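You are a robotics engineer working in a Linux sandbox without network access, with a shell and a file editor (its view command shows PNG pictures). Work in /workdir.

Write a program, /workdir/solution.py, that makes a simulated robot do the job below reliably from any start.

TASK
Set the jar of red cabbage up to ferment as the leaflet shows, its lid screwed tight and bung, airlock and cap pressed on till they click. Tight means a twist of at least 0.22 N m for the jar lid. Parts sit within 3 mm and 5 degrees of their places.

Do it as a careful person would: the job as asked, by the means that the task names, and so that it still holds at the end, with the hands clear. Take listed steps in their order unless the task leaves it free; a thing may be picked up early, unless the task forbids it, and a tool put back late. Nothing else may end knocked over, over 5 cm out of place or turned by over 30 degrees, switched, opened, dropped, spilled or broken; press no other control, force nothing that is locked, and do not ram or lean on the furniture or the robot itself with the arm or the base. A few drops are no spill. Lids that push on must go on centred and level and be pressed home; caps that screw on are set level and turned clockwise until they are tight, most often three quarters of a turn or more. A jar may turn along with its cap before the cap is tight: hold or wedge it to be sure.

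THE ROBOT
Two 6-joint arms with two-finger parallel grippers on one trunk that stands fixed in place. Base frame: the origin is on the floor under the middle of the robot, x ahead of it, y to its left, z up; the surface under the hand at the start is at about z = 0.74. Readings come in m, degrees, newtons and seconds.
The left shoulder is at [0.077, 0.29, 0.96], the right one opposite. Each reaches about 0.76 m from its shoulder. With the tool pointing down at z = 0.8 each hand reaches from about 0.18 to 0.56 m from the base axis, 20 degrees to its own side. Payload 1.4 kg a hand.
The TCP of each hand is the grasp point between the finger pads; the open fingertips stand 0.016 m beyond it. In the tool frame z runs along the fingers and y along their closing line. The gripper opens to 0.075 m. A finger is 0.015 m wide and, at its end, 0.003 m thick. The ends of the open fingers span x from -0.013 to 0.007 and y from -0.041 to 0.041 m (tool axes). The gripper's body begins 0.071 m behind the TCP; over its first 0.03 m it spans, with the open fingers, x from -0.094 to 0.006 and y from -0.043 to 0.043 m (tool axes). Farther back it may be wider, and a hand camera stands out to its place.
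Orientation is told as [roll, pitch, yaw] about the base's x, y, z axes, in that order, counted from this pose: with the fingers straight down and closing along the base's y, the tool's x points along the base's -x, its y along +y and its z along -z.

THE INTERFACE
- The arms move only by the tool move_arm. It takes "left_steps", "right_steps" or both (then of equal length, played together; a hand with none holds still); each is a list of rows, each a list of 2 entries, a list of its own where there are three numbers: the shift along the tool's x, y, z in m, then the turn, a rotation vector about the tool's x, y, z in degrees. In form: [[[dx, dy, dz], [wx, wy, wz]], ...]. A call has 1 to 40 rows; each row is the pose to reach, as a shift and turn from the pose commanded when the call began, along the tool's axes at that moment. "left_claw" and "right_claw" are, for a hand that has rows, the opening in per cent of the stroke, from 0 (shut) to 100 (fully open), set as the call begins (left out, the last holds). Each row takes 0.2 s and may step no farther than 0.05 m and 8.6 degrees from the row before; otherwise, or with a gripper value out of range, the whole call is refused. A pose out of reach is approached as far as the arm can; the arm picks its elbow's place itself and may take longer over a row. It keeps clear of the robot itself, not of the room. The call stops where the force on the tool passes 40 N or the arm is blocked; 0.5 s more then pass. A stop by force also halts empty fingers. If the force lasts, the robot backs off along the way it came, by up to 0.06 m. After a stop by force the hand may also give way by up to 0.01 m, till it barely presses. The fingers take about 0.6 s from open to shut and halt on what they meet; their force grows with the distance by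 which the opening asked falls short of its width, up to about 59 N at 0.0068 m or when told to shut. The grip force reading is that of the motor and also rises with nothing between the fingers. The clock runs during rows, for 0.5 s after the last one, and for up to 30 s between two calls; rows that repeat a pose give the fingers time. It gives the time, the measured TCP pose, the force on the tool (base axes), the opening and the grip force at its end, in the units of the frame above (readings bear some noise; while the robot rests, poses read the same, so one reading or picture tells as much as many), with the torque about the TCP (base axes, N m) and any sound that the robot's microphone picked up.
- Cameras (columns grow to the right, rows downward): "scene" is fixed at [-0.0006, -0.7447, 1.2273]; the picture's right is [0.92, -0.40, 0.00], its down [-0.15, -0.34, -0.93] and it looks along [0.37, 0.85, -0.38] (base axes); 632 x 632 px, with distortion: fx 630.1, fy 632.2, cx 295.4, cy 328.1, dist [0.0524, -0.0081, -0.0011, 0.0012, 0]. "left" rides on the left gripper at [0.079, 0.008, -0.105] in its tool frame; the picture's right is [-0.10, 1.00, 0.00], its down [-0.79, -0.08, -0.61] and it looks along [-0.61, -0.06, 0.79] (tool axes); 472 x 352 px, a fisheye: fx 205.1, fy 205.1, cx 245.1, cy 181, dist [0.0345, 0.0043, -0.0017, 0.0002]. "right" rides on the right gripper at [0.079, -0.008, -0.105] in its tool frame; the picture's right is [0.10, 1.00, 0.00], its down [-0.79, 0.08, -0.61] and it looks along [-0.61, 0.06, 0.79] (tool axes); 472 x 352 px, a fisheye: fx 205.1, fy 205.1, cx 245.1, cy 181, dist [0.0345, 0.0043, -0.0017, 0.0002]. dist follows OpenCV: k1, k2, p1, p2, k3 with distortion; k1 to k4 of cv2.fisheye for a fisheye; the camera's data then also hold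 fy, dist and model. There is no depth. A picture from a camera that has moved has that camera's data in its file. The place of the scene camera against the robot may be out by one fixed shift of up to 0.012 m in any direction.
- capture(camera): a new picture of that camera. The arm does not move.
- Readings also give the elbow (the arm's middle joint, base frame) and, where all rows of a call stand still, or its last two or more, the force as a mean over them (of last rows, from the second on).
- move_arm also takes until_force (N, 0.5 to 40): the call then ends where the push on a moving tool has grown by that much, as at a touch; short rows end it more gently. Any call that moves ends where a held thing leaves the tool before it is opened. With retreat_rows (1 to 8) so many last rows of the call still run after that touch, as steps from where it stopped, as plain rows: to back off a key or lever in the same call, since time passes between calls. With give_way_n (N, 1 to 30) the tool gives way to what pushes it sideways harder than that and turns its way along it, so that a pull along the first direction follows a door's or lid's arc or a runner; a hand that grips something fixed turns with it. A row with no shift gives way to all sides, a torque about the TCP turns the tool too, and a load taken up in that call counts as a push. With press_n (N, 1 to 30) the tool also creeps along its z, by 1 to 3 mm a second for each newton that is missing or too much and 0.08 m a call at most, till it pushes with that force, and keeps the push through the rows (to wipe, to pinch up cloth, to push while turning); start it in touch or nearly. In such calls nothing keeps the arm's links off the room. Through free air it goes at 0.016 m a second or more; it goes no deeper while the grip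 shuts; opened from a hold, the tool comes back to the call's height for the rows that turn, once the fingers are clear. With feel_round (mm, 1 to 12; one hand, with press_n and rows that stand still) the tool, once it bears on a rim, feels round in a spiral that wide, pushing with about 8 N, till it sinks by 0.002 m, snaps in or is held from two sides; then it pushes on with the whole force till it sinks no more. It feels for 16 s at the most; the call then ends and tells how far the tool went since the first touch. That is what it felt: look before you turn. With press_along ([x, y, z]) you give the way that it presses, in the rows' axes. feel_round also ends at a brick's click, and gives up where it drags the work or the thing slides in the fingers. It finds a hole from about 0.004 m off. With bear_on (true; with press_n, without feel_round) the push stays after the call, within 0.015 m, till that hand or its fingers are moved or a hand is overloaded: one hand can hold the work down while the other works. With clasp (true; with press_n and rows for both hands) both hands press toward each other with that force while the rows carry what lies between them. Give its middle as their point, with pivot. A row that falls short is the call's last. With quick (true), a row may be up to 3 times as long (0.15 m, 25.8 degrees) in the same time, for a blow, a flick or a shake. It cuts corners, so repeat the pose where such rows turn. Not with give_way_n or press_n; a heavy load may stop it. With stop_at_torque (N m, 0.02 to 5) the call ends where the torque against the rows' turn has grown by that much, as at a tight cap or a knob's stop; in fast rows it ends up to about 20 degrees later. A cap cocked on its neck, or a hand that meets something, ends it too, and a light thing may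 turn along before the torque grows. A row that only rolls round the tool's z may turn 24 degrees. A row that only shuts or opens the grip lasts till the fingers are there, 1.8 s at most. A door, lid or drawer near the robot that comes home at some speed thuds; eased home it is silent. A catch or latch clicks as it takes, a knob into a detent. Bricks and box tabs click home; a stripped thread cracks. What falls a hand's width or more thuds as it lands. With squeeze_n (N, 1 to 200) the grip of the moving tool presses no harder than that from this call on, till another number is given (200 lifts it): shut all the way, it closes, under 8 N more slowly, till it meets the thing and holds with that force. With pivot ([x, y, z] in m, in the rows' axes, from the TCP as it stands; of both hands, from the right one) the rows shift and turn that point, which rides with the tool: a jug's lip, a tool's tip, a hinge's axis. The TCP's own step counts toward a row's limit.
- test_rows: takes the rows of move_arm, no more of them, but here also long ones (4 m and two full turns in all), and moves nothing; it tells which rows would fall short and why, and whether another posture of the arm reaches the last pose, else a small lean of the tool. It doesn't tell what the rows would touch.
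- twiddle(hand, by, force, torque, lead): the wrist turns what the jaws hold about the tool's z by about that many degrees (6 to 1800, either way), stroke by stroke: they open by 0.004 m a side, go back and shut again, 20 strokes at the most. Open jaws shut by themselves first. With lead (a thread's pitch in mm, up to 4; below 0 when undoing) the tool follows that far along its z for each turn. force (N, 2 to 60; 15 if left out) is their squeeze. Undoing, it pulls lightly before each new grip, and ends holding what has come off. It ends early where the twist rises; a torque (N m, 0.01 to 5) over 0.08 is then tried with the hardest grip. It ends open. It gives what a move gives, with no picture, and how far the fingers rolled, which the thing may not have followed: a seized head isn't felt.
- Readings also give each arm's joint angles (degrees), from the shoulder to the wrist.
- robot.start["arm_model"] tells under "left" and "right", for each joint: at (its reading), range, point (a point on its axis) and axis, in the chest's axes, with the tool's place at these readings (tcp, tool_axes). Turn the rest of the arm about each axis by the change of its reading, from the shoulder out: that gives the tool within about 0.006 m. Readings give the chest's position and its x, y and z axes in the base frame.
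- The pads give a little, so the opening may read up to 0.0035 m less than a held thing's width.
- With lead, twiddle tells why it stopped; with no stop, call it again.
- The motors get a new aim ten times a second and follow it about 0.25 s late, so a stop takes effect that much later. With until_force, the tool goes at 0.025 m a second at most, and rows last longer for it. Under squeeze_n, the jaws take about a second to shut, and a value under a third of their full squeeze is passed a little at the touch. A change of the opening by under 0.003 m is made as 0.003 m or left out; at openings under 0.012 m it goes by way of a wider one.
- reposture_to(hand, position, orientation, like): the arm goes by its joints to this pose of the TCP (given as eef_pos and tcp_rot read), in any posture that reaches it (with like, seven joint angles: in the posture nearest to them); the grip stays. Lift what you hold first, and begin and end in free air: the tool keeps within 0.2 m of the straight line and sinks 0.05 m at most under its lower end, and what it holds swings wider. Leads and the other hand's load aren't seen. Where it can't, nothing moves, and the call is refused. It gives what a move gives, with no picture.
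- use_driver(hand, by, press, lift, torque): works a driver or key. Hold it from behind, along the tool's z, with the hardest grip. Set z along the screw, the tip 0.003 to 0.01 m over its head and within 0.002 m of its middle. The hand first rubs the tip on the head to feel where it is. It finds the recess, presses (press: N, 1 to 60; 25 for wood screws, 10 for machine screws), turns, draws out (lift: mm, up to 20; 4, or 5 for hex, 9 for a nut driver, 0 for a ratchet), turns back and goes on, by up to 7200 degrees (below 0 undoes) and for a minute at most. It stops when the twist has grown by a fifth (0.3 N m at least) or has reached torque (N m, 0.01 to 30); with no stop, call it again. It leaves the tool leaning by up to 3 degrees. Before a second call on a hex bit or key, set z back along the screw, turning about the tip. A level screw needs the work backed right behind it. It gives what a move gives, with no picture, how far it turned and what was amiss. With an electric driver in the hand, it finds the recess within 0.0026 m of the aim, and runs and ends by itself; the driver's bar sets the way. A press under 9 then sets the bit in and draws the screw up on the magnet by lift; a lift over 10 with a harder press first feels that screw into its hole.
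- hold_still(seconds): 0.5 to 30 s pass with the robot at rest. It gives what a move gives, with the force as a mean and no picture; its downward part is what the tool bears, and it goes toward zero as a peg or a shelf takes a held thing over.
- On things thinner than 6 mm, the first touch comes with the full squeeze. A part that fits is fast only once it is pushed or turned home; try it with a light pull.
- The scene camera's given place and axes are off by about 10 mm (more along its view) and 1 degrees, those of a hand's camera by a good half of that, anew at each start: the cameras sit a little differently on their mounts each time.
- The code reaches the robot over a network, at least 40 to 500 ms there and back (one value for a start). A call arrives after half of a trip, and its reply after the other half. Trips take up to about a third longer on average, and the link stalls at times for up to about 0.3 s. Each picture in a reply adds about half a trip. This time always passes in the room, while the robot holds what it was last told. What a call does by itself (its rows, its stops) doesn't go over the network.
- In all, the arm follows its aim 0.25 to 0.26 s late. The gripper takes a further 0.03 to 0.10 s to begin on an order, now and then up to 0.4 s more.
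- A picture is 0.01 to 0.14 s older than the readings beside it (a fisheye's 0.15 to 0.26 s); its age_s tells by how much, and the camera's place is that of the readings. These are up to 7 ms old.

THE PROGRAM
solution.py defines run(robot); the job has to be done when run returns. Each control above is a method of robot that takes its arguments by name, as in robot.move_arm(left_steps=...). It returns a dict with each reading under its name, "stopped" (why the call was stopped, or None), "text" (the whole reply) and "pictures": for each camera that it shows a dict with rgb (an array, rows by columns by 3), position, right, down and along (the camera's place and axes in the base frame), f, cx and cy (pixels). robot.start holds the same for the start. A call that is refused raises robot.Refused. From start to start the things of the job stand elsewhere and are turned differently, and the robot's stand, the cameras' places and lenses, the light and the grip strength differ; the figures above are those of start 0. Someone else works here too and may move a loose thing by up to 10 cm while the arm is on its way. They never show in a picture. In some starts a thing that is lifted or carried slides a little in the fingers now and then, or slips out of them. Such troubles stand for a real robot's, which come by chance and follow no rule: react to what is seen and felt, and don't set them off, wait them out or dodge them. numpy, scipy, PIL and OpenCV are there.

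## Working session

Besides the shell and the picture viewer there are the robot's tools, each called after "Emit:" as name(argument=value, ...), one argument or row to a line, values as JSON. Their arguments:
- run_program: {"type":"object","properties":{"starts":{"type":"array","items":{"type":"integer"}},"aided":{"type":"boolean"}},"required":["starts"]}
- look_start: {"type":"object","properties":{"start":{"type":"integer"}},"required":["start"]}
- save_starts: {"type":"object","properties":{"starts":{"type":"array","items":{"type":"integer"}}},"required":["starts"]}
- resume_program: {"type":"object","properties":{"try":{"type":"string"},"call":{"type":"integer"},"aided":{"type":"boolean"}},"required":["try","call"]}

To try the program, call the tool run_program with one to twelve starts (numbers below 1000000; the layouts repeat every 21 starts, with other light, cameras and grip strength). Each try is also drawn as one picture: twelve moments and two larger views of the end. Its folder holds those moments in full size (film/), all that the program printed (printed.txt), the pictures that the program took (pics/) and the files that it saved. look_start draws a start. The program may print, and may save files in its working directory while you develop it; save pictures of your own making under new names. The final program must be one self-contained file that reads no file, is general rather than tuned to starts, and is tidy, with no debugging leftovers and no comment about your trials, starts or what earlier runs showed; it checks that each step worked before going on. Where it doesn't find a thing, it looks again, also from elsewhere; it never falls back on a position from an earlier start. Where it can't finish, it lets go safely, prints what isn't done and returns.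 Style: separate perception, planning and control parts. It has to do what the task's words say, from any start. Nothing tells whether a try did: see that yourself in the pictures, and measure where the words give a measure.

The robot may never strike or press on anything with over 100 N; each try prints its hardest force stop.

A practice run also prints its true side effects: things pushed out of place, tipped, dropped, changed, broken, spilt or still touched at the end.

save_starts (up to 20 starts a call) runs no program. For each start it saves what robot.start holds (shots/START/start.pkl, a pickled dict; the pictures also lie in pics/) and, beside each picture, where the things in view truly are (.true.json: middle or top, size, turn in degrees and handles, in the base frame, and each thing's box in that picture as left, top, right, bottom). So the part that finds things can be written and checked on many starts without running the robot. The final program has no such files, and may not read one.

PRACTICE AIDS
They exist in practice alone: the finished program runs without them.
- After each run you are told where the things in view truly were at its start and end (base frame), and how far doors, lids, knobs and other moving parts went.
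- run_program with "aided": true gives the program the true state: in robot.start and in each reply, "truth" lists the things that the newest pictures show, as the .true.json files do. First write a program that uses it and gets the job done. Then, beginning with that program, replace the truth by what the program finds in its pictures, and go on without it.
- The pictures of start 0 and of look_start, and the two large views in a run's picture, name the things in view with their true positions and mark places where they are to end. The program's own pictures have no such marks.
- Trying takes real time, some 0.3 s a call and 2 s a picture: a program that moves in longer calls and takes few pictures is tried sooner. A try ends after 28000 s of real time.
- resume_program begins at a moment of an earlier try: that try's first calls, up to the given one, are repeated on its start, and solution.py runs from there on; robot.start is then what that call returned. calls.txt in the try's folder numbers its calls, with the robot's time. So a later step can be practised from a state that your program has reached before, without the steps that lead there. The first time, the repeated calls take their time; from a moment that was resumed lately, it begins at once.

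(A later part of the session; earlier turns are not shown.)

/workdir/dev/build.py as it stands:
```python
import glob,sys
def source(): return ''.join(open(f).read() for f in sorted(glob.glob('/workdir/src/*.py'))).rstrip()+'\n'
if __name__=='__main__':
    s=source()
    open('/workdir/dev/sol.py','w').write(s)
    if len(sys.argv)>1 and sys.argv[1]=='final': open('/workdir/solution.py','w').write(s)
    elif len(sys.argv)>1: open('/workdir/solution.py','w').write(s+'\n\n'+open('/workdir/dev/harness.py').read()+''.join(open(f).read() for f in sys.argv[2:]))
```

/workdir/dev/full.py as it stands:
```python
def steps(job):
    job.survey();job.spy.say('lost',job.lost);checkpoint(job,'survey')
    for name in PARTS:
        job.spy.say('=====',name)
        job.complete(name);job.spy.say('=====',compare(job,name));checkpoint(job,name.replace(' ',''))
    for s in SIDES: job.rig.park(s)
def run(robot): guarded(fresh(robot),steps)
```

```bash
cd /workdir && cat src/50_task*; cat dev/t_plan.py dev/lay.py dev/tr.py dev/mont.py dev/ov.py dev/relook.py
```

```text
# =============================================================================
# The task
# =============================================================================

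# Poses to survey the table from, for the left arm: bearing and distance from its base, height, twist, tilt.
SURVEY_POSES = ((-35, 0.22, 1.03, -30, 0), (-25, 0.30, 1.04, 0, 10), (-10, 0.40, 1.05, 35, 25),
                (10, 0.28, 1.03, -40, 8), (30, 0.22, 1.03, 0, 5))

# What each part goes onto, and heights of its bottom over the table: where it first meets that,
# where it has surely gone in, where the hand must be able to take it, and where it ends.
Fit = namedtuple("Fit", "base entry inside lowest rest")
FITS = {
    "grid": Fit("jar", 0.150, 0.140, 0.100, 0.100),
    "weight 1": Fit("grid", 0.146, 0.136, 0.134, 0.104),
    "weight 2": Fit("grid", 0.146, 0.136, 0.134, 0.120),
    "lid": Fit("jar", 0.150, 0.1465, 0.1385, 0.1385),
    "bung": Fit("lid", 0.1715, 0.1685, 0.157, 0.157),
    "airlock": Fit("bung", 0.187, 0.181, 0.165, 0.165),
    "float": Fit("airlock", 0.245, 0.235, 0.226, 0.198),
    "cap": Fit("airlock", 0.245, 0.241, 0.232, 0.232),
}
STANDOFF = 0.022
ATTEMPTS = 4
DRAG_FORCE = 2.5
THREAD_PITCH, THREAD_TURN = 0.004, 720 * DEG
CLOSING_TORQUE, TIGHT_TORQUE = 0.12, 0.38
LID_LIFT, KNOB_OPENING = 0.008, 0.062


def survey_joints(side, bearing, distance, height, twist, tilt):
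    bearing, twist = OUTWARD[side] * bearing * DEG, OUTWARD[side] * twist * DEG
    place = np.r_[ARM_BASE[side][:2] + distance * np.array([np.cos(bearing), np.sin(bearing)]), height]
    return solve_joints(side, pose(hand_rotation(bearing + twist, tilt * DEG), place))


class Job:
    def __init__(self, robot):
        self.world = World()
        self.rig = Rig(robot, self.world)
        self.first = self.rig.moment_of({side: robot.start["pictures"][side] for side in SIDES})
        self.stack = ["jar"]
        self.lost = set()
        self.cameras = SIDES

    # ---- looking

    def scan(self, side):
        """Pictures of the table from several poses of one arm."""
        rig, moments = self.rig, []
        if self.world.held_by(other_side(side)) is None:
            rig.park(other_side(side))
        for values in SURVEY_POSES:
            q = survey_joints(side, *values)
            if rig.room(side).clearance(q)[0] > 0.02:
                rig.travel(side, q, STROKE)
                moments.append(rig.capture(side))
        rig.park(side)
        return moments

    def survey(self):
        rig, world = self.rig, self.world
        moments = [self.first] + self.scan("left") + self.scan("right")
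        for side in SIDES:
            views = [moment.views[side] for moment in moments if side in moment.views]
            world.mounts[side] = calibrate_mount(views, rig.width(side), rig.given_mounts[side])
        build_map(world, moments)
        self.locate(moments)

    def search(self):
        """Look over the table with the hands that are free."""
        moments = [moment for side in SIDES if self.world.held_by(side) is None for moment in self.scan(side)]
        self.world.observe(moments)
        self.locate(moments)

    def locate(self, moments):
        """Find the loose things that these pictures don't show where they were thought to be."""
        world = self.world
        views = [view for moment in moments for view in moment.views.values()]
        for name in ("jar",) + PARTS:
            thing = world.things.get(name)
            loose = name not in self.stack[1:] and (thing is None or thing.holder is None)
            if loose and sum(moment.shows(name) for moment in moments) < 2:
                T = find_on_table(world, name, views)
                if T is not None and name == "jar" and thing is not None:
                    world.slide(self.stack, (T - thing.pose)[:2, 3], 10 * MM)
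                elif T is not None:
                    world.put(name, T, spread(10, 0.3, 0.3, 15 if is_lying(T) else 0.01))
        world.observe(moments)
        self.lost = {name for name in ("jar",) + PARTS if name not in self.stack[1:] + list(map(world.held_by, SIDES))
                     and not any(moment.shows(name) for moment in moments)}

    def look(self, *cameras):
        moment = self.rig.capture(*(cameras or self.cameras))
        self.world.observe([moment])
        return moment

    def sight(self, names, *cameras):
        """Look, and make sure that one of these things is where it was thought to be."""
        moment = self.look(*cameras)
        if not any(moment.shows(name) for name in names):
            self.lost.add(names[0])
            raise Trouble("the " + names[0] + " isn't where it was")

    def post_observer(self, side, point):
        """Have the other hand's camera watch a point from the side, if it can."""
        rig, other = self.rig, other_side(side)
        rig.opening[other] = STROKE
        view = plan_view(rig.room(other), point, heading_of(rig.tool(side)[:3, 1]) + np.pi / 2)
        self.cameras = (side,)
        if view is not None:
            rig.go(other, view, STROKE)
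            self.cameras = SIDES

    # ---- picking up

    def seat(self, name, height):
        base = self.world.things[FITS[name].base]
        return standing(carry(base.pose, UP * height_of(base.kind)), TABLE_Z + height)

    def lifts(self, name):
        fit = FITS[name]
        return np.linspace(0, fit.entry + STANDOFF - fit.lowest, 3)

    def pick(self, name, side, hand):
        rig, world = self.rig, self.world
        thing = world.things[name]
        grip = GRIPS[thing.kind]
        hold = inverse(thing.pose) @ hand
        lift = UP * pick_lift(thing.kind, thing.pose)
        rig.park(other_side(side))
        rig.go(side, shifted(hand, lift), open_width(thing.kind, thing.pose))
        world.slide([name], (0, 0), 4 * MM)
        self.sight([name], side)
        rig.line(side, shifted(thing.pose @ hold, lift / 3))
        self.sight([name], side)
        rig.settle(side, thing.pose @ hold, 1.2 * MM)
        width = rig.shut(side, grip.squeeze)
        if not is_gripped(thing.kind, width):
            raise Trouble("the fingers missed the " + name)
        world.grip(name, side, rig.tool(side), grip.height)
        rig.line(side, shifted(rig.tool(side), lift))
        self.look(side)

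    def drag(self, name):
        """Pull a thing nearer with the shut fingertips resting on it."""
        rig, world, thing = self.rig, self.world, self.world.things[name]
        plan = plan_drag(world, name)
        if plan is None:
            raise Trouble("the " + name + " is out of reach")
        side, expected = plan.side, thing.pose[:3, 3]
        rig.park(other_side(side))
        rig.go(side, shifted(plan.hand, 0.03 * UP), 0.0)
        world.slide([name], (0, 0), 4 * MM)
        self.sight([name], side)
        hand = shifted(plan.hand, thing.pose[:3, 3] - expected)
        rig.settle(side, shifted(hand, 5 * MM * UP), 1.5 * MM, FINGERTIP)
        shifts = np.r_[np.zeros(3), np.linspace(0, 1, 12)][:, None] * plan.shift
        path = [rig.loaded_joints(side, shifted(hand, shift), FINGERTIP, DRAG_FORCE)[0] for shift in shifts]
        commanded = rig.lead(side, rig.read[side], path)
        rig.lead_to(side, commanded, world.joints_for(side, shifted(hand, plan.shift + 0.03 * UP)))
        world.put(name, shifted(thing.pose, plan.shift), spread(10, 0.3, 0.3, 15 if is_lying(thing.pose) else 0.01))
        self.sight([name], side)

    def take(self, name):
        """Get a part into a hand in such a way that it can be fitted."""
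        for _ in range(4):
            plan = plan_pick(self.world, name, self.seat(name, FITS[name].lowest), self.lifts(name))
            if plan is None:
                self.drag(name)
                continue
            self.pick(name, plan.side, plan.hand)
            if plan.relay is None:
                return
            self.put_down(name, plan.relay)
        raise Trouble("the " + name + " can't be gripped in a useful way")

    # ---- putting in place

    def hand_for(self, name, seat):
        """Tool pose near the present one at which a held thing is on the seat."""
        now = self.rig.pose_of(name)
        return pose(swing(now[:3, 2], seat[:3, 2]) @ now[:3, :3], seat[:3, 3]) @ inverse(self.world.things[name].pose)

    def carry_over(self, name, seat, lifts):
        rig, thing = self.rig, self.world.things[name]
        hand = plan_place(rig.room(thing.holder, laden=False), thing.pose, seat, lifts)
        if hand is None:
            raise Trouble("no way to put the " + name + " there")
        rig.go(thing.holder, shifted(hand, UP * lifts[-1]))
        self.world.loosen(name, 2 * IN_HAND_SPREAD, GRIPS[thing.kind].height)

    def release(self, name, deviations):
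        rig, thing = self.rig, self.world.things[name]
        side, T = thing.holder, rig.pose_of(name)
        rig.open(side, GRIPS[thing.kind].width + 2 * RELEASE_PLAY)
        self.world.put(name, T, deviations)

    def withdraw(self, side, height=0.04):
        self.rig.line(side, shifted(self.rig.tool(side), UP * height))

    def put_down(self, name, spot):
        rig, world, thing = self.rig, self.world, self.world.things[name]
        side = thing.holder
        self.carry_over(name, spot, (0, 0.04))
        self.look(side)
        rig.line(side, self.hand_for(name, shifted(spot, 5 * MM * UP)))
        rig.line(side, self.hand_for(name, shifted(spot, -1 * MM * UP)))
        self.release(name, spread(2, 0.3, 0.3, 0.01 if is_upright(spot) else 3))
        thing.pose = pose(spot[:3, :3], np.r_[thing.pose[:2, 3], spot[2, 3]])
        self.withdraw(side, pick_lift(thing.kind, spot))
        self.look(side)

    def offset(self, name):
        """Where the bottom of a part is: sideways from its place, and over the table."""
        return self.rig.pose_of(name)[:3, 3] - self.seat(name, 0)[:3, 3]

    def enter(self, name):
        """Line a held part up over its place and lower it till it has gone in."""
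        rig, world, fit = self.rig, self.world, FITS[name]
        thing = world.things[name]
        side = thing.holder
        for _ in range(5):
            for _ in range(3):
                rig.settle(side, self.hand_for(name, self.seat(name, fit.entry + 4 * MM)), point=thing.pose[:3, 3])
                self.look()
                if length(self.offset(name)[:2]) < 0.9 * MM:
                    break
            rig.line(side, self.hand_for(name, self.seat(name, fit.inside - 1.5 * MM)), step=3 * MM)
            self.look()
            if self.offset(name)[2] < (fit.entry + fit.inside) / 2 + 0.3 * MM:
                return
            self.withdraw(side, 6 * MM)
            world.loosen(name, IN_HAND_SPREAD, GRIPS[thing.kind].height)
        raise Trouble("the " + name + " doesn't go in")

    def lower(self, name):
        """Take a part that has gone in as far down as the fingers have room."""
        rig, fit = self.rig, FITS[name]
        thing = self.world.things[name]
        room = rig.room(thing.holder, laden=False)
        room.opening = GRIPS[thing.kind].width + 2 * RELEASE_PLAY
        heights = np.arange(self.offset(name)[2], fit.rest - 1.5 * MM, -1 * MM)
        hands = np.array([self.hand_for(name, self.seat(name, height)) for height in heights])
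        q = self.world.joints_for(thing.holder, hands)
        free = ((room.clearance(q) > 2 * MM) & (joint_room(q) > 0)) | (heights > fit.lowest - 1.5 * MM)
        rig.line(thing.holder, hands[np.cumprod(free).sum() - 1], step=6 * MM)

    def press_home(self, name):
        rig, thing = self.rig, self.world.things[name]
        rig.shut(thing.holder, 40)
        rig.press(thing.holder, thing.pose[:3, 3], 32, self.offset(name)[2] - FITS[name].rest + 5 * MM)
        if not rig.snapped():
            raise Trouble("the " + name + " didn't click")

    def fit(self, name):
        rig, world, fit = self.rig, self.world, FITS[name]
        if self.lost & {name, "jar"}:
            self.search()
        if self.lost & {name, "jar"}:
            raise Trouble("the " + " and ".join(self.lost) + " can't be found")
        if world.things[name].holder is None:
            self.take(name)
        side = world.things[name].holder
        self.carry_over(name, self.seat(name, fit.lowest), self.lifts(name))
        self.post_observer(side, self.seat(name, fit.entry)[:3, 3])
        world.slide(self.stack, (0, 0), 3 * MM)
        self.sight(self.stack)
        rig.sounds = ""
        self.enter(name)
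        if name == "lid":
            self.screw_lid(side)
        else:
            (self.press_home if name in ("bung", "airlock", "cap") else self.lower)(name)
            self.release(name, spread(1, 1, 1))
        world.attach(name, fit.base, fit.rest, spread(1.0 if name in ("grid", "weight 1", "weight 2", "float") else 0.3, 1, 0.4))
        self.stack.append(name)
        world.slide(self.stack, (0, 0), 2 * MM)
        self.withdraw(side, max(0.04, fit.entry - fit.lowest))
        self.look()
        if name in ("weight 2", "float"):
            for hidden in ("grid", "weight 1", "weight 2", name):
                world.things[hidden].watched = False

    # ---- the lid

    def lid_height(self):
        return self.world.things["lid"].pose[2, 3] - TABLE_Z

    def on_knob(self, heading, tilt, rise=0.0):
        lid = self.world.things["lid"].pose
        return standing(lid[:2, 3], lid[2, 3] + rise) @ hand_on("lid", heading, tilt)

    def regrip_lid(self, side, heading, tilt):
        """Swing the open fingers back over the lid to a heading, and grip its knob there."""
        rig, world = self.rig, self.world
        self.withdraw(side, LID_LIFT)
        back = wrap(heading_of(rig.tool(side)[:3, 1]) - np.pi / 2 - heading + 1.5) - 1.5
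        headings = heading + back * np.linspace(1, 0, int(abs(back) / (6 * DEG)) + 2)
        rig.line(side, self.on_knob(headings[0], tilt, LID_LIFT), rest=0)
        rig.follow(side, world.joints_for(side, self.on_knob(headings, tilt, LID_LIFT)))
        world.slide(self.stack + ["lid"], (0, 0), 2 * MM)
        world.loosen("lid", spread(0.1, 1.5, 0.1))
        self.look(side)
        rig.settle(side, self.on_knob(heading, tilt), 1.2 * MM)
        rig.shut(side, GRIPS["lid"].squeeze)

    def turn_lid(self, side, first, last, tilt, torques):
        """One clockwise stroke, which adds its readings to torques. Returns whether the lid is tight.

        Once the twist rises, the hand bears down on the jar so that this doesn't turn along.
        """
        rig = self.rig
        commanded, heading, tight = rig.read[side], first, False

        def hand(heading):
            return self.on_knob(heading, tilt, THREAD_PITCH * (heading - first) / (2 * np.pi))

        while heading > last + 1 * DEG and not tight:
            closing = len(torques) > 3 and torques[-1] - np.median(torques) > CLOSING_TORQUE
            sweep = min(heading - last, (3 if closing else 15) * DEG)
            path = [rig.loaded_joints(side, hand(heading - a), GRASP_POINT, 12 if closing else 3)[0]
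                    for a in np.linspace(0, sweep, 4)]
            commanded = rig.lead(side, commanded, list(joint_line(solve_joints(side, commanded), path[0], 3 * DEG)) + path[1:])
            heading -= sweep
            torques.append(rig.reply[side + "_ft_torque"][2])
            tight = closing and torques[-1] - np.median(torques) > TIGHT_TORQUE
        rig.lead_to(side, commanded, self.world.joints_for(side, hand(heading + 3 * DEG * tight)))
        rig.open(side, KNOB_OPENING)
        self.world.things["lid"].pose = shifted(self.world.things["lid"].pose, UP * THREAD_PITCH * (heading - first) / (2 * np.pi))
        return tight

    def screw_lid(self, side):
        rig, world = self.rig, self.world
        self.release("lid", spread(0.5, 0.5, 0.3))
        world.attach("lid", "jar", FITS["lid"].inside, spread(0.3, 0.5, 0.3))
        rig.open(side, KNOB_OPENING)
        rig.park(other_side(side))
        home = self.seat("lid", FITS["lid"].rest)
        tilt, first, last = plan_stroke(rig.room(side, moved={"lid": home}), home)
        torques = []
        for _ in range(int(1.4 * THREAD_TURN / (first - last)) + 2):
            self.regrip_lid(side, first, tilt)
            if self.turn_lid(side, first, last, tilt, torques):
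                return
        raise Trouble("the lid doesn't get tight")

    # ---- trouble

    def recover(self):
        """Get both hands into free air, and note what they have lost."""
        rig, world = self.rig, self.world
        for side in SIDES:
            name = world.held_by(side)
            if name and not is_gripped(world.things[name].kind, rig.width(side)):
                world.put(name, standing(rig.pose_of(name)[:2, 3]), spread(1, 1, 1))
                self.lost.add(name)
            if world.held_by(side) is None and rig.opening[side] == 0:
                rig.open(side, min(rig.width(side) + 0.02, STROKE))
            if rig.room(side).clearance(rig.q[side])[0] < 0.03:
                self.withdraw(side, 0.05)

    def complete(self, name):
        for _ in range(ATTEMPTS):
            try:
                return self.fit(name)
            except Trouble as trouble:
                print(name + ":", trouble)
                self.recover()
        raise Trouble("the " + name + " is not in place")


def is_gripped(kind, width):
    return 0.75 * GRIPS[kind].width - 2 * MM < width < GRIPS[kind].width + 3 * MM


def run(robot):
    job = Job(robot)
    job.survey()
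    for name in PARTS:
        job.complete(name)
import sys,time,pickle
sys.path.insert(0,'/workdir/dev')
from sol import *
from lay import truth
from t_survey import NM
np.set_printoptions(precision=2,suppress=True,linewidth=190)
def true_world(st):
    w=World();k=0
    for t in truth(st):
        n=NM[t['name']]
        if n=='weight': k+=1;n='weight %d'%k
        if n=='leaflet':
            continue
        w.put(n,lying('airlock',np.array(t['centre']),t['yaw']*DEG) if n=='airlock' else standing(t['centre']),spread(1,1,1))
    w.free_table=(MAP_X>0.15)&(MAP_X<0.8)
    return w
H={'grid':.10,'weight 1':.103,'weight 2':.119,'lid':.14,'bung':.161,'airlock':.169,'float':.20,'cap':.236}
LF={'grid':(0,.02,.065),'weight 1':(.033,.06),'weight 2':(.017,.045),'lid':(0,.03),'bung':(0,.03),'airlock':(0,.04),'float':(0.02,.065),'cap':(0,.03)}
if __name__=='__main__':
  for st in (list(map(int,sys.argv[1:])) or range(21)):
    w=true_world(st);t0=time.time();out=[]
    if 'jar' not in w.things: print(st,'no jar');continue
    for n in PARTS:
        if n not in w.things: out.append(n+' ?');continue
        f=FITS[n];seat=shifted(w.things['jar'].pose,UP*f.rest)
        p=plan_pick(w,n,shifted(w.things['jar'].pose,UP*f.lowest),np.linspace(0,f.entry+STANDOFF-f.lowest,3))
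        if p is None:
            d=plan_drag(w,n);out.append(n[:3]+' DRAG '+str(d and (d.shift,round(angle_between(d.hand[:3,2],-UP)/DEG))))
        else:
            tilt=angle_between(p.hand[:3,2],-w.things[n].pose[:3,2])/DEG
            out.append('%s %s%.0f%s'%(n[:3],p.side[0],tilt,('' if p.relay is None else ' RELAY')+(' roll%.0f'%(np.arcsin(p.hand[2,1])/DEG) if abs(p.hand[2,1])>0.1 else '')))
        w.things[n].pose=seat
    print(st,'|'.join(out),'%.1fs'%(time.time()-t0),flush=True)
import json,pickle
def truth(i):
    T={}
    for c in ['scene','left','right']:
        for t in json.load(open(f'/workdir/shots/{i}/pics/000_{c}.true.json'))['things']:
            k=(t['name'],tuple(t['centre']))
            if k not in T: T[k]=t
    return list(T.values())
if __name__=='__main__':
  for i in range(12,24):
    s=pickle.load(open(f'/workdir/shots/{i}/start.pkl','rb'))
    T=truth(i)
    def f(n): return ' '.join('(%.2f,%.2f)'%tuple(t['centre'][:2])+(' %.0f'%t['yaw'] if n.startswith('airlock') and n in('airlock','airlock stand') else '') for t in T if t['name']==n)
    print(i,'jar',f('pickling jar'),'grid',f('pressing grid'),'w',f('pickle weight'),'lid',f('jar lid'),'bung',f('rubber bung'),'air',f('airlock'),'st',f('airlock stand'),'fl',f('airlock float'),'cap',f('airlock cap'))
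  for i in range(0,24):
    s=pickle.load(open(f'/workdir/shots/{i}/start.pkl','rb'))
    print(i,s['left_eef_pos'],s['right_eef_pos'],s['left_tcp_rot'],s['right_tcp_rot'], s['pictures']['scene']['position'], round(s['pictures']['scene']['f']),s['pictures']['left']['f'],s['pictures']['left']['rgb'].shape, set(t['foot_top_z'][0] for t in truth(i)))
  print({t['name']:t['size'] for i in range(40) for t in truth(i)})
  print(set((t['name'],tuple(t['size'])) for i in range(40) for t in truth(i)))
import sys,pickle
run,name=sys.argv[1],sys.argv[2];a,b=(int(x) for x in sys.argv[3:5]) if len(sys.argv)>3 else (0,9999)
log=pickle.load(open(f'/workdir/runs/{run}/log.pkl','rb'));last=None
for n,(nm,kw,r) in enumerate(log):
    if a<=n<=b and 'truth' in r:
        t=[(x['centre'],x['yaw'],x['tilt']) for x in r['truth'] if any(k in x['name'] for k in name.split(',')) and (name!='airlock' or x['name']==name)]
        if t and t!=last: print(n,t);last=t
import sys,glob,cv2,numpy as np
# mont.py run cols scale crop(x0,y0,x1,y1 or -) n1 n2 ...
run,cols,sc,crop=sys.argv[1],int(sys.argv[2]),float(sys.argv[3]),sys.argv[4]
import pickle
log=pickle.load(open(f'/workdir/runs/{run}/log.pkl','rb'))
ims=[]
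for n in sys.argv[5:]:
    for cam,p in log[int(n)][2]['pictures'].items():
        im=p['rgb'][...,::-1].copy()
        if crop!='-' and cam!='scene':
            x0,y0,x1,y1=map(int,crop.split(','));im=im[y0:y1,x0:x1]
        im=cv2.resize(im,None,fx=sc,fy=sc,interpolation=cv2.INTER_CUBIC)
        if ims and im.shape!=ims[0].shape: im=cv2.resize(im,ims[0].shape[1::-1],interpolation=cv2.INTER_AREA)
        cv2.putText(im,f'{n} {cam}',(4,14),0,0.5,(0,255,255),1);ims.append(im)
while len(ims)%cols: ims.append(ims[0]*0)
cv2.imwrite('/workdir/pics/m.png',np.vstack([np.hstack(ims[i:i+cols]) for i in range(0,len(ims),cols)]))
import sys,pickle
sys.path.insert(0,'/workdir/dev')
from sol import *
np.set_printoptions(precision=2,suppress=True,linewidth=190)
def world_from(d):
    w=World();w.__dict__.update(pickle.loads(pickle.dumps(d)));th=w.things;w.things={}
    for n,x in th.items():
        t=Thing(x['kind'],x['pose']);t.__dict__.update(x);w.things[n]=t
    return w
def load(run):
    return pickle.load(open(f'/workdir/runs/{run}/log.pkl','rb')),{l['n']:l for l in pickle.load(open(f'/workdir/runs/{run}/looks.pkl','rb'))}
def moment(log,l,when='after'):
    w=world_from(l[when]);views={}
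    for k,c in enumerate(l['cams'][::-1]):
        v=View(log[l['n']-k][2]['pictures'][c]);v.balance(l['white'][c]);views[c]=v
    m=Moment(l['q'],views);w.aim_views(m);return w,m
def canvas(v,sc): return cv2.resize(v.rgb[...,::-1],None,fx=sc,fy=sc,interpolation=cv2.INTER_CUBIC)
def dots(im,px,sc,col):
    for p in px:
        p=((p+0.5)*sc-0.5)
        if 0<=p[0]<im.shape[1]-1 and 0<=p[1]<im.shape[0]-1: im[int(round(p[1])),int(round(p[0]))]=col
if __name__=='__main__':
    run,sc,crop,cols=sys.argv[1],int(sys.argv[2]),list(map(int,sys.argv[3].split(','))),int(sys.argv[4]);log,looks=load(run);ims=[]
    for n in sys.argv[5:]:
        w,m=moment(log,looks[int(n)])
        for c,v in m.views.items():
            im=canvas(v,sc)
            for name,t in w.things.items():
                T=inverse(v.pose)@w.pose_of(name,m.q)
                for k in w.visible_kinds(name):
                    dots(im,outline(v,SHAPES[k],T)[1],sc,(0,255,255))
                if name=='jar':
                    for r,z in((0.043,.15),(0.048,.15)): dots(im,v.pixels_of(carry(T,rim_points(r,z,90)[0])),sc,(0,0,255))
            im=im[crop[1]*sc:crop[3]*sc,crop[0]*sc:crop[2]*sc].copy();cv2.putText(im,f'{n} {c}',(4,14),0,0.5,(0,255,255),1);ims.append(im)
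    while len(ims)%cols: ims.append(ims[0]*0)
    cv2.imwrite('/workdir/pics/m.png',np.vstack([np.hstack(ims[i:i+cols]) for i in range(0,len(ims),cols)]))
import sys
sys.path.insert(0,'/workdir/dev')
from ov import *
from t_survey import NM
def true_of(log,n,w,q,name):
    k=w.things[name].kind;m=middle_of(k,w.pose_of(name,q));c=[x for x in log[n][2].get('truth',[]) if NM.get(x['name'])==k]
    return min(c,key=lambda x:np.linalg.norm(np.array(x['centre'])-m)) if c else None
if __name__=='__main__':
    run,name,sc,crop=sys.argv[1],sys.argv[2],int(sys.argv[3]),list(map(int,sys.argv[4].split(',')));log,looks=load(run);ims=[]
    for n in map(int,sys.argv[5:]):
        w,m=moment(log,looks[n],'before');w.observe([m]);T=w.pose_of(name,m.q);t=true_of(log,n,w,m.q,name);j=true_of(log,n,w,m.q,'jar')
        print(n,{k[0][0]+k[2]:tuple(map(int,v)) for k,v in m.counts.items() if k[1]==name},'est',(middle_of(w.things[name].kind,T)-w.things['jar'].pose[:3,3])*1000,'tilt %.1f'%(angle_between(T[:3,2],UP)/DEG),'true',t and j and ((np.array(t['centre'])-np.r_[j['centre'][:2],.74])*1000,t['tilt']))
        for c,v in m.views.items():
            im=canvas(v,sc);Tc=inverse(v.pose)@T
            for k in w.visible_kinds(name): dots(im,outline(v,SHAPES[k],Tc)[1],sc,(0,255,255))
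            for k,e in m.seen.get((c,name),[]): dots(im,e.pixels,sc,(0,0,255));print('   ',c,k,'misfit med %.2f mad %.2f'%(np.median(edge_misfit(v,e,Tc)),np.median(np.abs(edge_misfit(v,e,Tc)))))
            p=v.project(middle_of(w.things[name].kind,T)).astype(int);x0,y0=np.clip(p[0]-crop[0]//2,0,472-crop[0]),np.clip(p[1]-crop[1]//2,0,352-crop[1])
            im=im[y0*sc:(y0+crop[1])*sc,x0*sc:(x0+crop[0])*sc].copy();cv2.putText(im,f'{n} {c}',(4,14),0,0.5,(0,255,255),1);ims.append(im)
    cv2.imwrite('/workdir/pics/m.png',np.hstack(ims))
```

```bash
cd /workdir && python3 dev/build.py dev dev/full.py
```

```text
(no output)
```

Emit:
run_program(
  starts=[1,2,3,4],
  aided=true,
)

```text
start 1: the program ran to its end; ended at 170 s after 84 calls; force stops 0; side effects: pj grid is still touched; picture: runs/020_start1/film.png
truly, at the start (base frame, m): pickling jar middle [0.519, 0.081, 0.815], turned 148.0 degrees; pressing grid middle [0.459, -0.084, 0.763], turned -57.0 degrees; pickle weight middle [0.677, -0.022, 0.748], turned 45.0 degrees; pickle weight middle [0.564, 0.232, 0.748], turned -61.0 degrees; airlock float middle [0.51, -0.193, 0.758], turned 45.0 degrees; jar lid middle [0.729, 0.321, 0.756], turned -73.0 degrees; rubber bung middle [0.274, -0.047, 0.755], turned 47.0 degrees; airlock middle [0.464, -0.254, 0.757], turned -158.0 degrees; airlock cap middle [0.285, -0.234, 0.748], turned -170.0 degrees; airlock stand middle [0.385, -0.216, 0.752], turned -135.0 degrees; leaflet middle [0.665, -0.274, 0.873], turned -136.0 degrees
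truly, at the end (base frame, m): pickling jar middle [0.519, 0.081, 0.815], turned 148.0 degrees; pressing grid middle [0.52, 0.081, 0.983], turned -42.0 degrees; pickle weight middle [0.677, -0.022, 0.748], turned 45.0 degrees; pickle weight middle [0.564, 0.232, 0.748], turned -61.0 degrees; airlock float middle [0.51, -0.193, 0.758], turned 45.0 degrees; jar lid middle [0.729, 0.321, 0.756], turned -73.0 degrees; rubber bung middle [0.274, -0.047, 0.755], turned 47.0 degrees; airlock middle [0.464, -0.254, 0.757], turned -158.0 degrees; airlock cap middle [0.285, -0.234, 0.748], turned -170.0 degrees; airlock stand middle [0.385, -0.216, 0.752], turned -135.0 degrees; leaflet middle [0.665, -0.274, 0.873], turned -136.0 degrees
grid: the jar isn't where it was
grid: the jar isn't where it was
grid: the jar isn't where it was
grid: the jar isn't where it was
Traceback (most recent call last):
  File "solution.py", line 1929, in guarded
    try: fn(job)
         ~~^^^^^
  File "solution.py", line 1941, in steps
    job.complete(name);job.spy.say('=====',compare(job,name));checkpoint(job,name.replace(' ',''))
    ~~~~~~~~~~~~^^^^^^
  File "solution.py", line 1848, in complete
    raise Trouble("the " + name + " is not in place")
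<run_path>.Trouble: the grid is not in place

start 2: the program ran to its end; ended at 766 s after 462 calls; force stops 0; side effects: none; picture: runs/020_start2/film.png
truly, at the start (base frame, m): pickling jar middle [0.576, 0.021, 0.815], turned 118.0 degrees; pressing grid middle [0.401, 0.294, 0.763], turned 165.0 degrees; pickle weight middle [0.414, -0.046, 0.748], turned -150.0 degrees; pickle weight middle [0.529, 0.333, 0.748], turned 67.0 degrees; airlock float middle [0.422, -0.165, 0.758], turned 132.0 degrees; jar lid middle [0.421, 0.54, 0.756], turned -12.0 degrees; rubber bung middle [0.316, -0.176, 0.755], turned -66.0 degrees; airlock middle [0.512, 0.225, 0.757], turned 66.0 degrees; airlock cap middle [0.382, -0.287, 0.748], turned 167.0 degrees; airlock stand middle [0.525, -0.13, 0.752], turned -90.0 degrees
truly, at the end (base frame, m): pickling jar middle [0.575, 0.022, 0.815], turned 118.0 degrees; pressing grid middle [0.573, 0.022, 0.863], turned 136.0 degrees; pickle weight middle [0.573, 0.021, 0.852], turned -131.0 degrees; pickle weight middle [0.573, 0.022, 0.868], turned 36.0 degrees; airlock float middle [0.573, 0.024, 0.956], turned 161.0 degrees; jar lid middle [0.575, 0.022, 0.895], turned -75.0 degrees; rubber bung middle [0.575, 0.022, 0.912], turned -25.0 degrees; airlock middle [0.575, 0.022, 0.945], turned 150.0 degrees; airlock cap middle [0.575, 0.022, 0.98], turned -160.0 degrees

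start 3: the program ran to its end; ended at 554 s after 399 calls; force stops 0; side effects: pj airlock is still touched; picture: runs/020_start3/film.png
truly, at the start (base frame, m): pickling jar middle [0.618, 0.075, 0.815], turned -15.0 degrees; pressing grid middle [0.358, 0.093, 0.763], turned 58.0 degrees; pickle weight middle [0.444, 0.023, 0.748], turned 36.0 degrees; pickle weight middle [0.478, 0.196, 0.748], turned -151.0 degrees; airlock float middle [0.212, -0.263, 0.758], turned -147.0 degrees; jar lid middle [0.58, 0.297, 0.756], turned 28.0 degrees; rubber bung middle [0.5, -0.072, 0.755], turned -124.0 degrees; airlock middle [0.48, -0.275, 0.757], turned -25.0 degrees; airlock cap middle [0.342, -0.22, 0.748], turned -119.0 degrees; airlock stand middle [0.385, -0.145, 0.752], turned -135.0 degrees
truly, at the end (base frame, m): pickling jar middle [0.615, 0.073, 0.815], turned -17.0 degrees; pressing grid middle [0.612, 0.072, 0.863], turned 70.0 degrees; pickle weight middle [0.613, 0.072, 0.852], turned 49.0 degrees; pickle weight middle [0.611, 0.072, 0.868], turned -159.0 degrees; airlock float middle [0.212, -0.263, 0.758], turned -147.0 degrees; jar lid middle [0.615, 0.073, 0.895], turned 3.0 degrees; rubber bung middle [0.615, 0.073, 0.913], turned -107.0 degrees; airlock middle [0.615, 0.074, 0.95], turned -149.0 degrees; airlock cap middle [0.342, -0.22, 0.748], turned -119.0 degrees; leaflet middle [0.805, -0.084, 0.873], turned -121.0 degrees; airlock stand middle [0.385, -0.145, 0.752], turned -135.0 degrees
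d: stopped in row 3 (right hand): the arm was blocked; the commanded pose is now the measured one
Traceback (most recent call last):
  File "solution.py", line 1844, in complete
    return self.fit(name)
           ~~~~~~~~^^^^^^
  File "solution.py", line 1752, in fit
    (self.press_home if name in ("bung", "airlock", "cap") else self.lower)(name)
    ~~~~~~~~~~~~~~~~~~~~~~~~~~~~~~~~~~~~~~~~~~~~~~~~~~~~~~~~~~~~~~~~~~~~~~~^^^^^^
  File "solution.py", line 1730, in press_home
    rig.press(thing.holder, thing.pose[:3, 3], 32, self.offset(name)[2] - FITS[name].rest + 5 * MM)
    ~~~~~~~~~^^^^^^^^^^^^^^^^^^^^^^^^^^^^^^^^^^^^^^^^^^^^^^^^^^^^^^^^^^^^^^^^^^^^^^^^^^^^^^^^^^^^^^
  File "solution.py", line 1459, in press
    commanded = self.lead_to(side, commanded, goal)
  File "solution.py", line 1438, in lead_to
    return self.lead(side, commanded, joint_line(solve_joints(side, commanded), goal, 3 * DEG))
           ~~~~~~~~~^^^^^^^^^^^^^^^^^^^^^^^^^^^^^^^^^^^^^^^^^^^^^^^^^^^^^^^^^^^^^^^^^^^^^^^^^^^
  File "solution.py", line 1434, in lead
    self.command(side, rows + rows[-1:] * 2, **options)
    ~~~~~~~~~~~~^^^^^^^^^^^^^^^^^^^^^^^^^^^^^^^^^^^^^^^
  File "solution.py", line 1381, in command
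    raise Trouble("the " + side + " arm was stopped: " + str(self.reply["stopped"]))
<run_path>.Trouble: the right arm was stopped: stopped in row 3 (right hand): the arm was blocked; the commanded pose is now the measured one

During handling of the above exception, another exception occurred:

Traceback (most recent call last):
  File "solution.py", line 1929, in guarded
    try: fn(job)
         ~~^^^^^
  File "solution.py", line 1941, in steps
    job.complete(name);job.spy.say('=====',compare(job,name));checkpoint(job,name.replace(' ',''))
    ~~~~~~~~~~~~^^^^^^
  File "solution.py", line 1847, in complete
    self.recover()
    ~~~~~~~~~~~~^^
  File "solution.py", line 1839, in recover
    self.withdraw(side, 0.05)
    ~~~~~~~~~~~~~^^^^^^^^^^^^
  File "solution.py", line 1678, in withdraw
    self.rig.line(side, shifted(self.rig.tool(side), UP * height))
    ~~~~~~~~~~~~~^^^^^^^^^^^^^^^^^^^^^^^^^^^^^^^^^^^^^^^^^^^^^^^^^
  File "solution.py", line 1399, in line
    self.follow(side, self.world.joints_for(side, poses), **options)
    ~~~~~~~~~~~^^^^^^^^^^^^^^^^^^^^^^^^^^^^^^^^^^^^^^^^^^^^^^^^^^^^^
  File "solution.py", line 1390, in follow
    raise Trouble("the " + side + " arm didn't get where it should")
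<run_path>.Trouble: the right arm didn't get where it should

start 4: the program ran to its end; ended at 870 s after 526 calls; force stops 0; side effects: none; picture: runs/020_start4/film.png
truly, at the start (base frame, m): pickling jar middle [0.597, 0.005, 0.815], turned -107.0 degrees; pressing grid middle [0.647, 0.186, 0.763], turned 78.0 degrees; pickle weight middle [0.406, -0.041, 0.748], turned -121.0 degrees; pickle weight middle [0.53, 0.291, 0.748], turned -138.0 degrees; airlock float middle [0.49, -0.25, 0.758], turned -178.0 degrees; jar lid middle [0.396, 0.342, 0.756], turned -19.0 degrees; rubber bung middle [0.522, -0.127, 0.755], turned 59.0 degrees; airlock middle [0.584, -0.394, 0.757], turned -68.0 degrees; airlock cap middle [0.372, -0.315, 0.748], turned -153.0 degrees; airlock stand middle [0.575, -0.23, 0.752], turned -90.0 degrees
truly, at the end (base frame, m): pickling jar middle [0.597, 0.005, 0.815], turned -108.0 degrees; pressing grid middle [0.596, 0.005, 0.863], turned 58.0 degrees; pickle weight middle [0.596, 0.005, 0.852], turned -102.0 degrees; pickle weight middle [0.596, 0.005, 0.868], turned 163.0 degrees; airlock float middle [0.596, 0.006, 0.956], turned -148.0 degrees; jar lid middle [0.597, 0.005, 0.895], turned -59.0 degrees; rubber bung middle [0.597, 0.005, 0.912], turned 71.0 degrees; airlock middle [0.597, 0.005, 0.945], turned -161.0 degrees; airlock cap middle [0.597, 0.005, 0.98], turned -83.0 degrees
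weight 2: the weight 2 isn't where it was
```

```bash
cd /workdir && ls runs/020_start1 && cut -c1-220 runs/020_start1/trace.txt | sed -n 25,75p
```

```text
calls.txt
film
film.png
log.pkl
looks.pkl
pics
printed.txt
solution.py
state_survey.pkl
trace.txt
== checkpoint survey 23
===== grid
#24 t56 move l n36 d[ 346.5 -545.4  152.1] {'left_claw': 36.0} -> p[451.5 -81.1 827.2] F[-1.5  1.6  0.1] M[-0.03, 0.01, 0.04] w27.0 g0  
#25 capture left
   seen l.cab:43/85 l.jar:39/53 l.grid:169/172 l.w2:83/83 l.float:54/56 l.cap:83/83 l.airlock:100/108
#26 t58 move l n5 d[ 9.7  4.6 26.6]  -> p[457.7 -81.2 797.8] F[-2.   1.7  0.7] M[-0.03, 0.0, 0.03] w27.0 g0  
#27 capture left
   seen l.cab:12/75 l.jar:31/50 l.grid:172/187 l.w2:88/88 l.float:44/46 l.cap:66/67 l.airlock:93/113
#28 t60 move l n4 d[ 7.1  0.4 11.2]  -> p[457.2 -81.1 785. ] F[0.  0.1 0.1] M[0.02, 0.04, -0.01] w27.0 g0  
#29 t62 move l n3 d[0. 0. 0.] {'squeeze_n': 25, 'left_claw': 0.0} -> p[457.4 -81.6 784.5] F[-0.1  0.1  0.3] M[-0.01, 0.04, 0.02] w11.0 g21  
#30 t64 move l n6 d[-20.8  -2.9 -39.5]  -> p[456.3 -80.2 825.1] F[ 0.4 -0.3 -0.9] M[0.01, -0.03, 0.0] w11.0 g21  
#31 capture left
   seen l.cab:40/85 l.jar:39/53 l.grid:140/166 l.w2:81/85 l.float:53/54 l.cap:83/83 l.airlock:103/111
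   held grid true[ -60. -164.   64.] tilt0 est[ -62.5 -165.4   65.3] tilt0.7 err[-2.5 -1.4  1.3] inhand [0.6 0.  6.6] sd [0.3 0.2 0.6]
#32 t67 move l n13 d[ -18.2  157.5 -147.1]  -> p[517.4  83.1 952.8] F[ 0.4  0.2 -0.2] M[-0.01, -0.01, 0.02] w11.0 g21  
#33 t73 move r n24 d[238.4 469.6  19.3] {'right_claw': 100.0} -> p[441.4 -24.4 980.7] F[-0.4 -0.2  0.5] M[-0.01, 0.02, -0.02] w75.0 g0  
#34 capture left
#35 capture right
   seen l.cab:49/137 l.jar:7/60 l.grid:110/161 l.w1:71/71 l.lid:115/115 l.float:41/41 l.airlock:74/83 r.cab:50/123 r.grid:7/253 r.lid:0/43
   held grid true[  1.   0. 194.] tilt1 est[ -0.8   1.  196.6] tilt0.2 err[-1.8  1.   2.6] inhand [0.8 0.1 6.3] sd [0.4 0.2 0.8]
!! grid: the jar isn't where it was
#36 t75 move l n7 d[-24.3  -3.  -43.8]  -> p[ 518.6   83.7 1006.1] F[-1.3  0.7 -0.8] M[0.01, 0.02, 0.02] w11.0 g21  
#37 t81 move r n24 d[  -6.9   97.6 -235.9] {'right_claw': 100.0} -> p[ 238.3 -173.  1028.3] F[0.2 0.2 0.2] M[0.0, -0.01, 0.0] w75.0 g0  
#38 capture right
#39 t83 move r n9 d[-39.4 -86.2 -12.1] {'right_claw': 100.0} -> p[ 333.1 -174.2 1039.6] F[-1.1 -0.8 -1.2] M[-0.02, -0.03, -0.01] w75.0 g0  
#40 capture right
#41 t86 move r n11 d[ -85.6 -103.3    5.6] {'right_claw': 100.0} -> p[ 453.3 -230.2 1051.4] F[-1.9 -0.7 -1.2] M[-0.03, 0.04, 0.02] w75.0 g0  
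#42 capture right
#43 t90 move r n16 d[  60.3 -157.    -4.8] {'right_claw': 100.0} -> p[ 336.3 -347.9 1030.8] F[-0.3  0.4 -0.5] M[0.01, 0.0, -0.01] w75.0 g0  
#44 capture right
#45 t94 move r n12 d[104.2 -12.7 -13.5] {'right_claw': 100.0} -> p[ 253.5 -410.6 1028.6] F[ 0.9 -0.7  0.8] M[0.03, -0.03, 0.02] w75.0 g0  
#46 capture right
#47 t96 move r n7 d[-18.7 -88.1 -31.2]  -> p[ 222.4 -495.  1061.6] F[-0.2  0.2 -0.8] M[0.02, 0.03, 0.02] w75.0 g0  
#48 t99 move l n6 d[25.9  2.  47.8]  -> p[517.8  80.7 950.8] F[ 2.3 -1.2  0.2] M[0.01, -0.02, 0.02] w11.0 g21  
#49 t104 move r n24 d[239.6 468.3  17.8] {'right_claw': 100.0} -> p[437.6 -26.3 979.4] F[0.2 0.4 0.6] M[-0.04, 0.01, 0.02] w75.0 g0  
#50 capture left
#51 capture right
   seen l.cab:53/138 l.jar:7/60 l.grid:104/165 l.w1:73/73 l.lid:114/114 l.float:43/43 l.airlock:79/85 r.cab:54/125 r.grid:23/257 r.lid:0/39
   held grid true[  1.  -2. 192.] tilt0 est[ -0.7  -1.2 194.6] tilt0.4 err[-1.7  0.8  2.6] inhand [0.8 0.2 6.2] sd [0.4 0.2 0.8]
!! grid: the jar isn't where it was
#52 t107 move l n7 d[-24.   -3.  -44.1]  -> p[ 517.4   80.4 1002.5] F[-1.5  1.4 -0.9] M[-0.03, -0.02, 0.0] w11.0 g21  
#53 t112 move r n24 d[  -8.4   95.  -232.8] {'right_claw': 100.0} -> p[ 240.5 -169.3 1029.4] F[-0.1  0.2 -0.7] M[0.04, 0.02, -0.04] w75.0 g0  
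#54 capture right
#55 t115 move r n9 d[-35.3 -86.  -10.3] {'right_claw': 100.0} -> p[ 332.3 -174.9 1041.6] F[-0.7 -0.3 -0.6] M[-0.01, 0.04, -0.02] w75.0 g0  
#56 capture right
#57 t118 move r n11 d[ -86.1 -103.4    6.7] {'right_claw': 100.0} -> p[ 454.6 -229.6 1049. ] F[-1.8 -0.7 -1.2] M[-0.02, -0.03, 0.01] w75.0 g0  
#58 capture right
#59 t122 move r n16 d[  60.3 -158.3   -7.5] {'right_claw': 100.0} -> p[ 335.6 -348.6 1031. ] F[ 1.1 -0.4  0.7] M[0.0, 0.0, -0.02] w75.0 g0  
#60 capture right
#61 t125 move r n12 d[103.4 -11.8 -12.8] {'right_claw': 100.0} -> p[ 251.3 -412.6 1029. ] F[ 1.  -0.6  0.2] M[0.0, 0.03, 0.03] w75.0 g0  
#62 capture right
```

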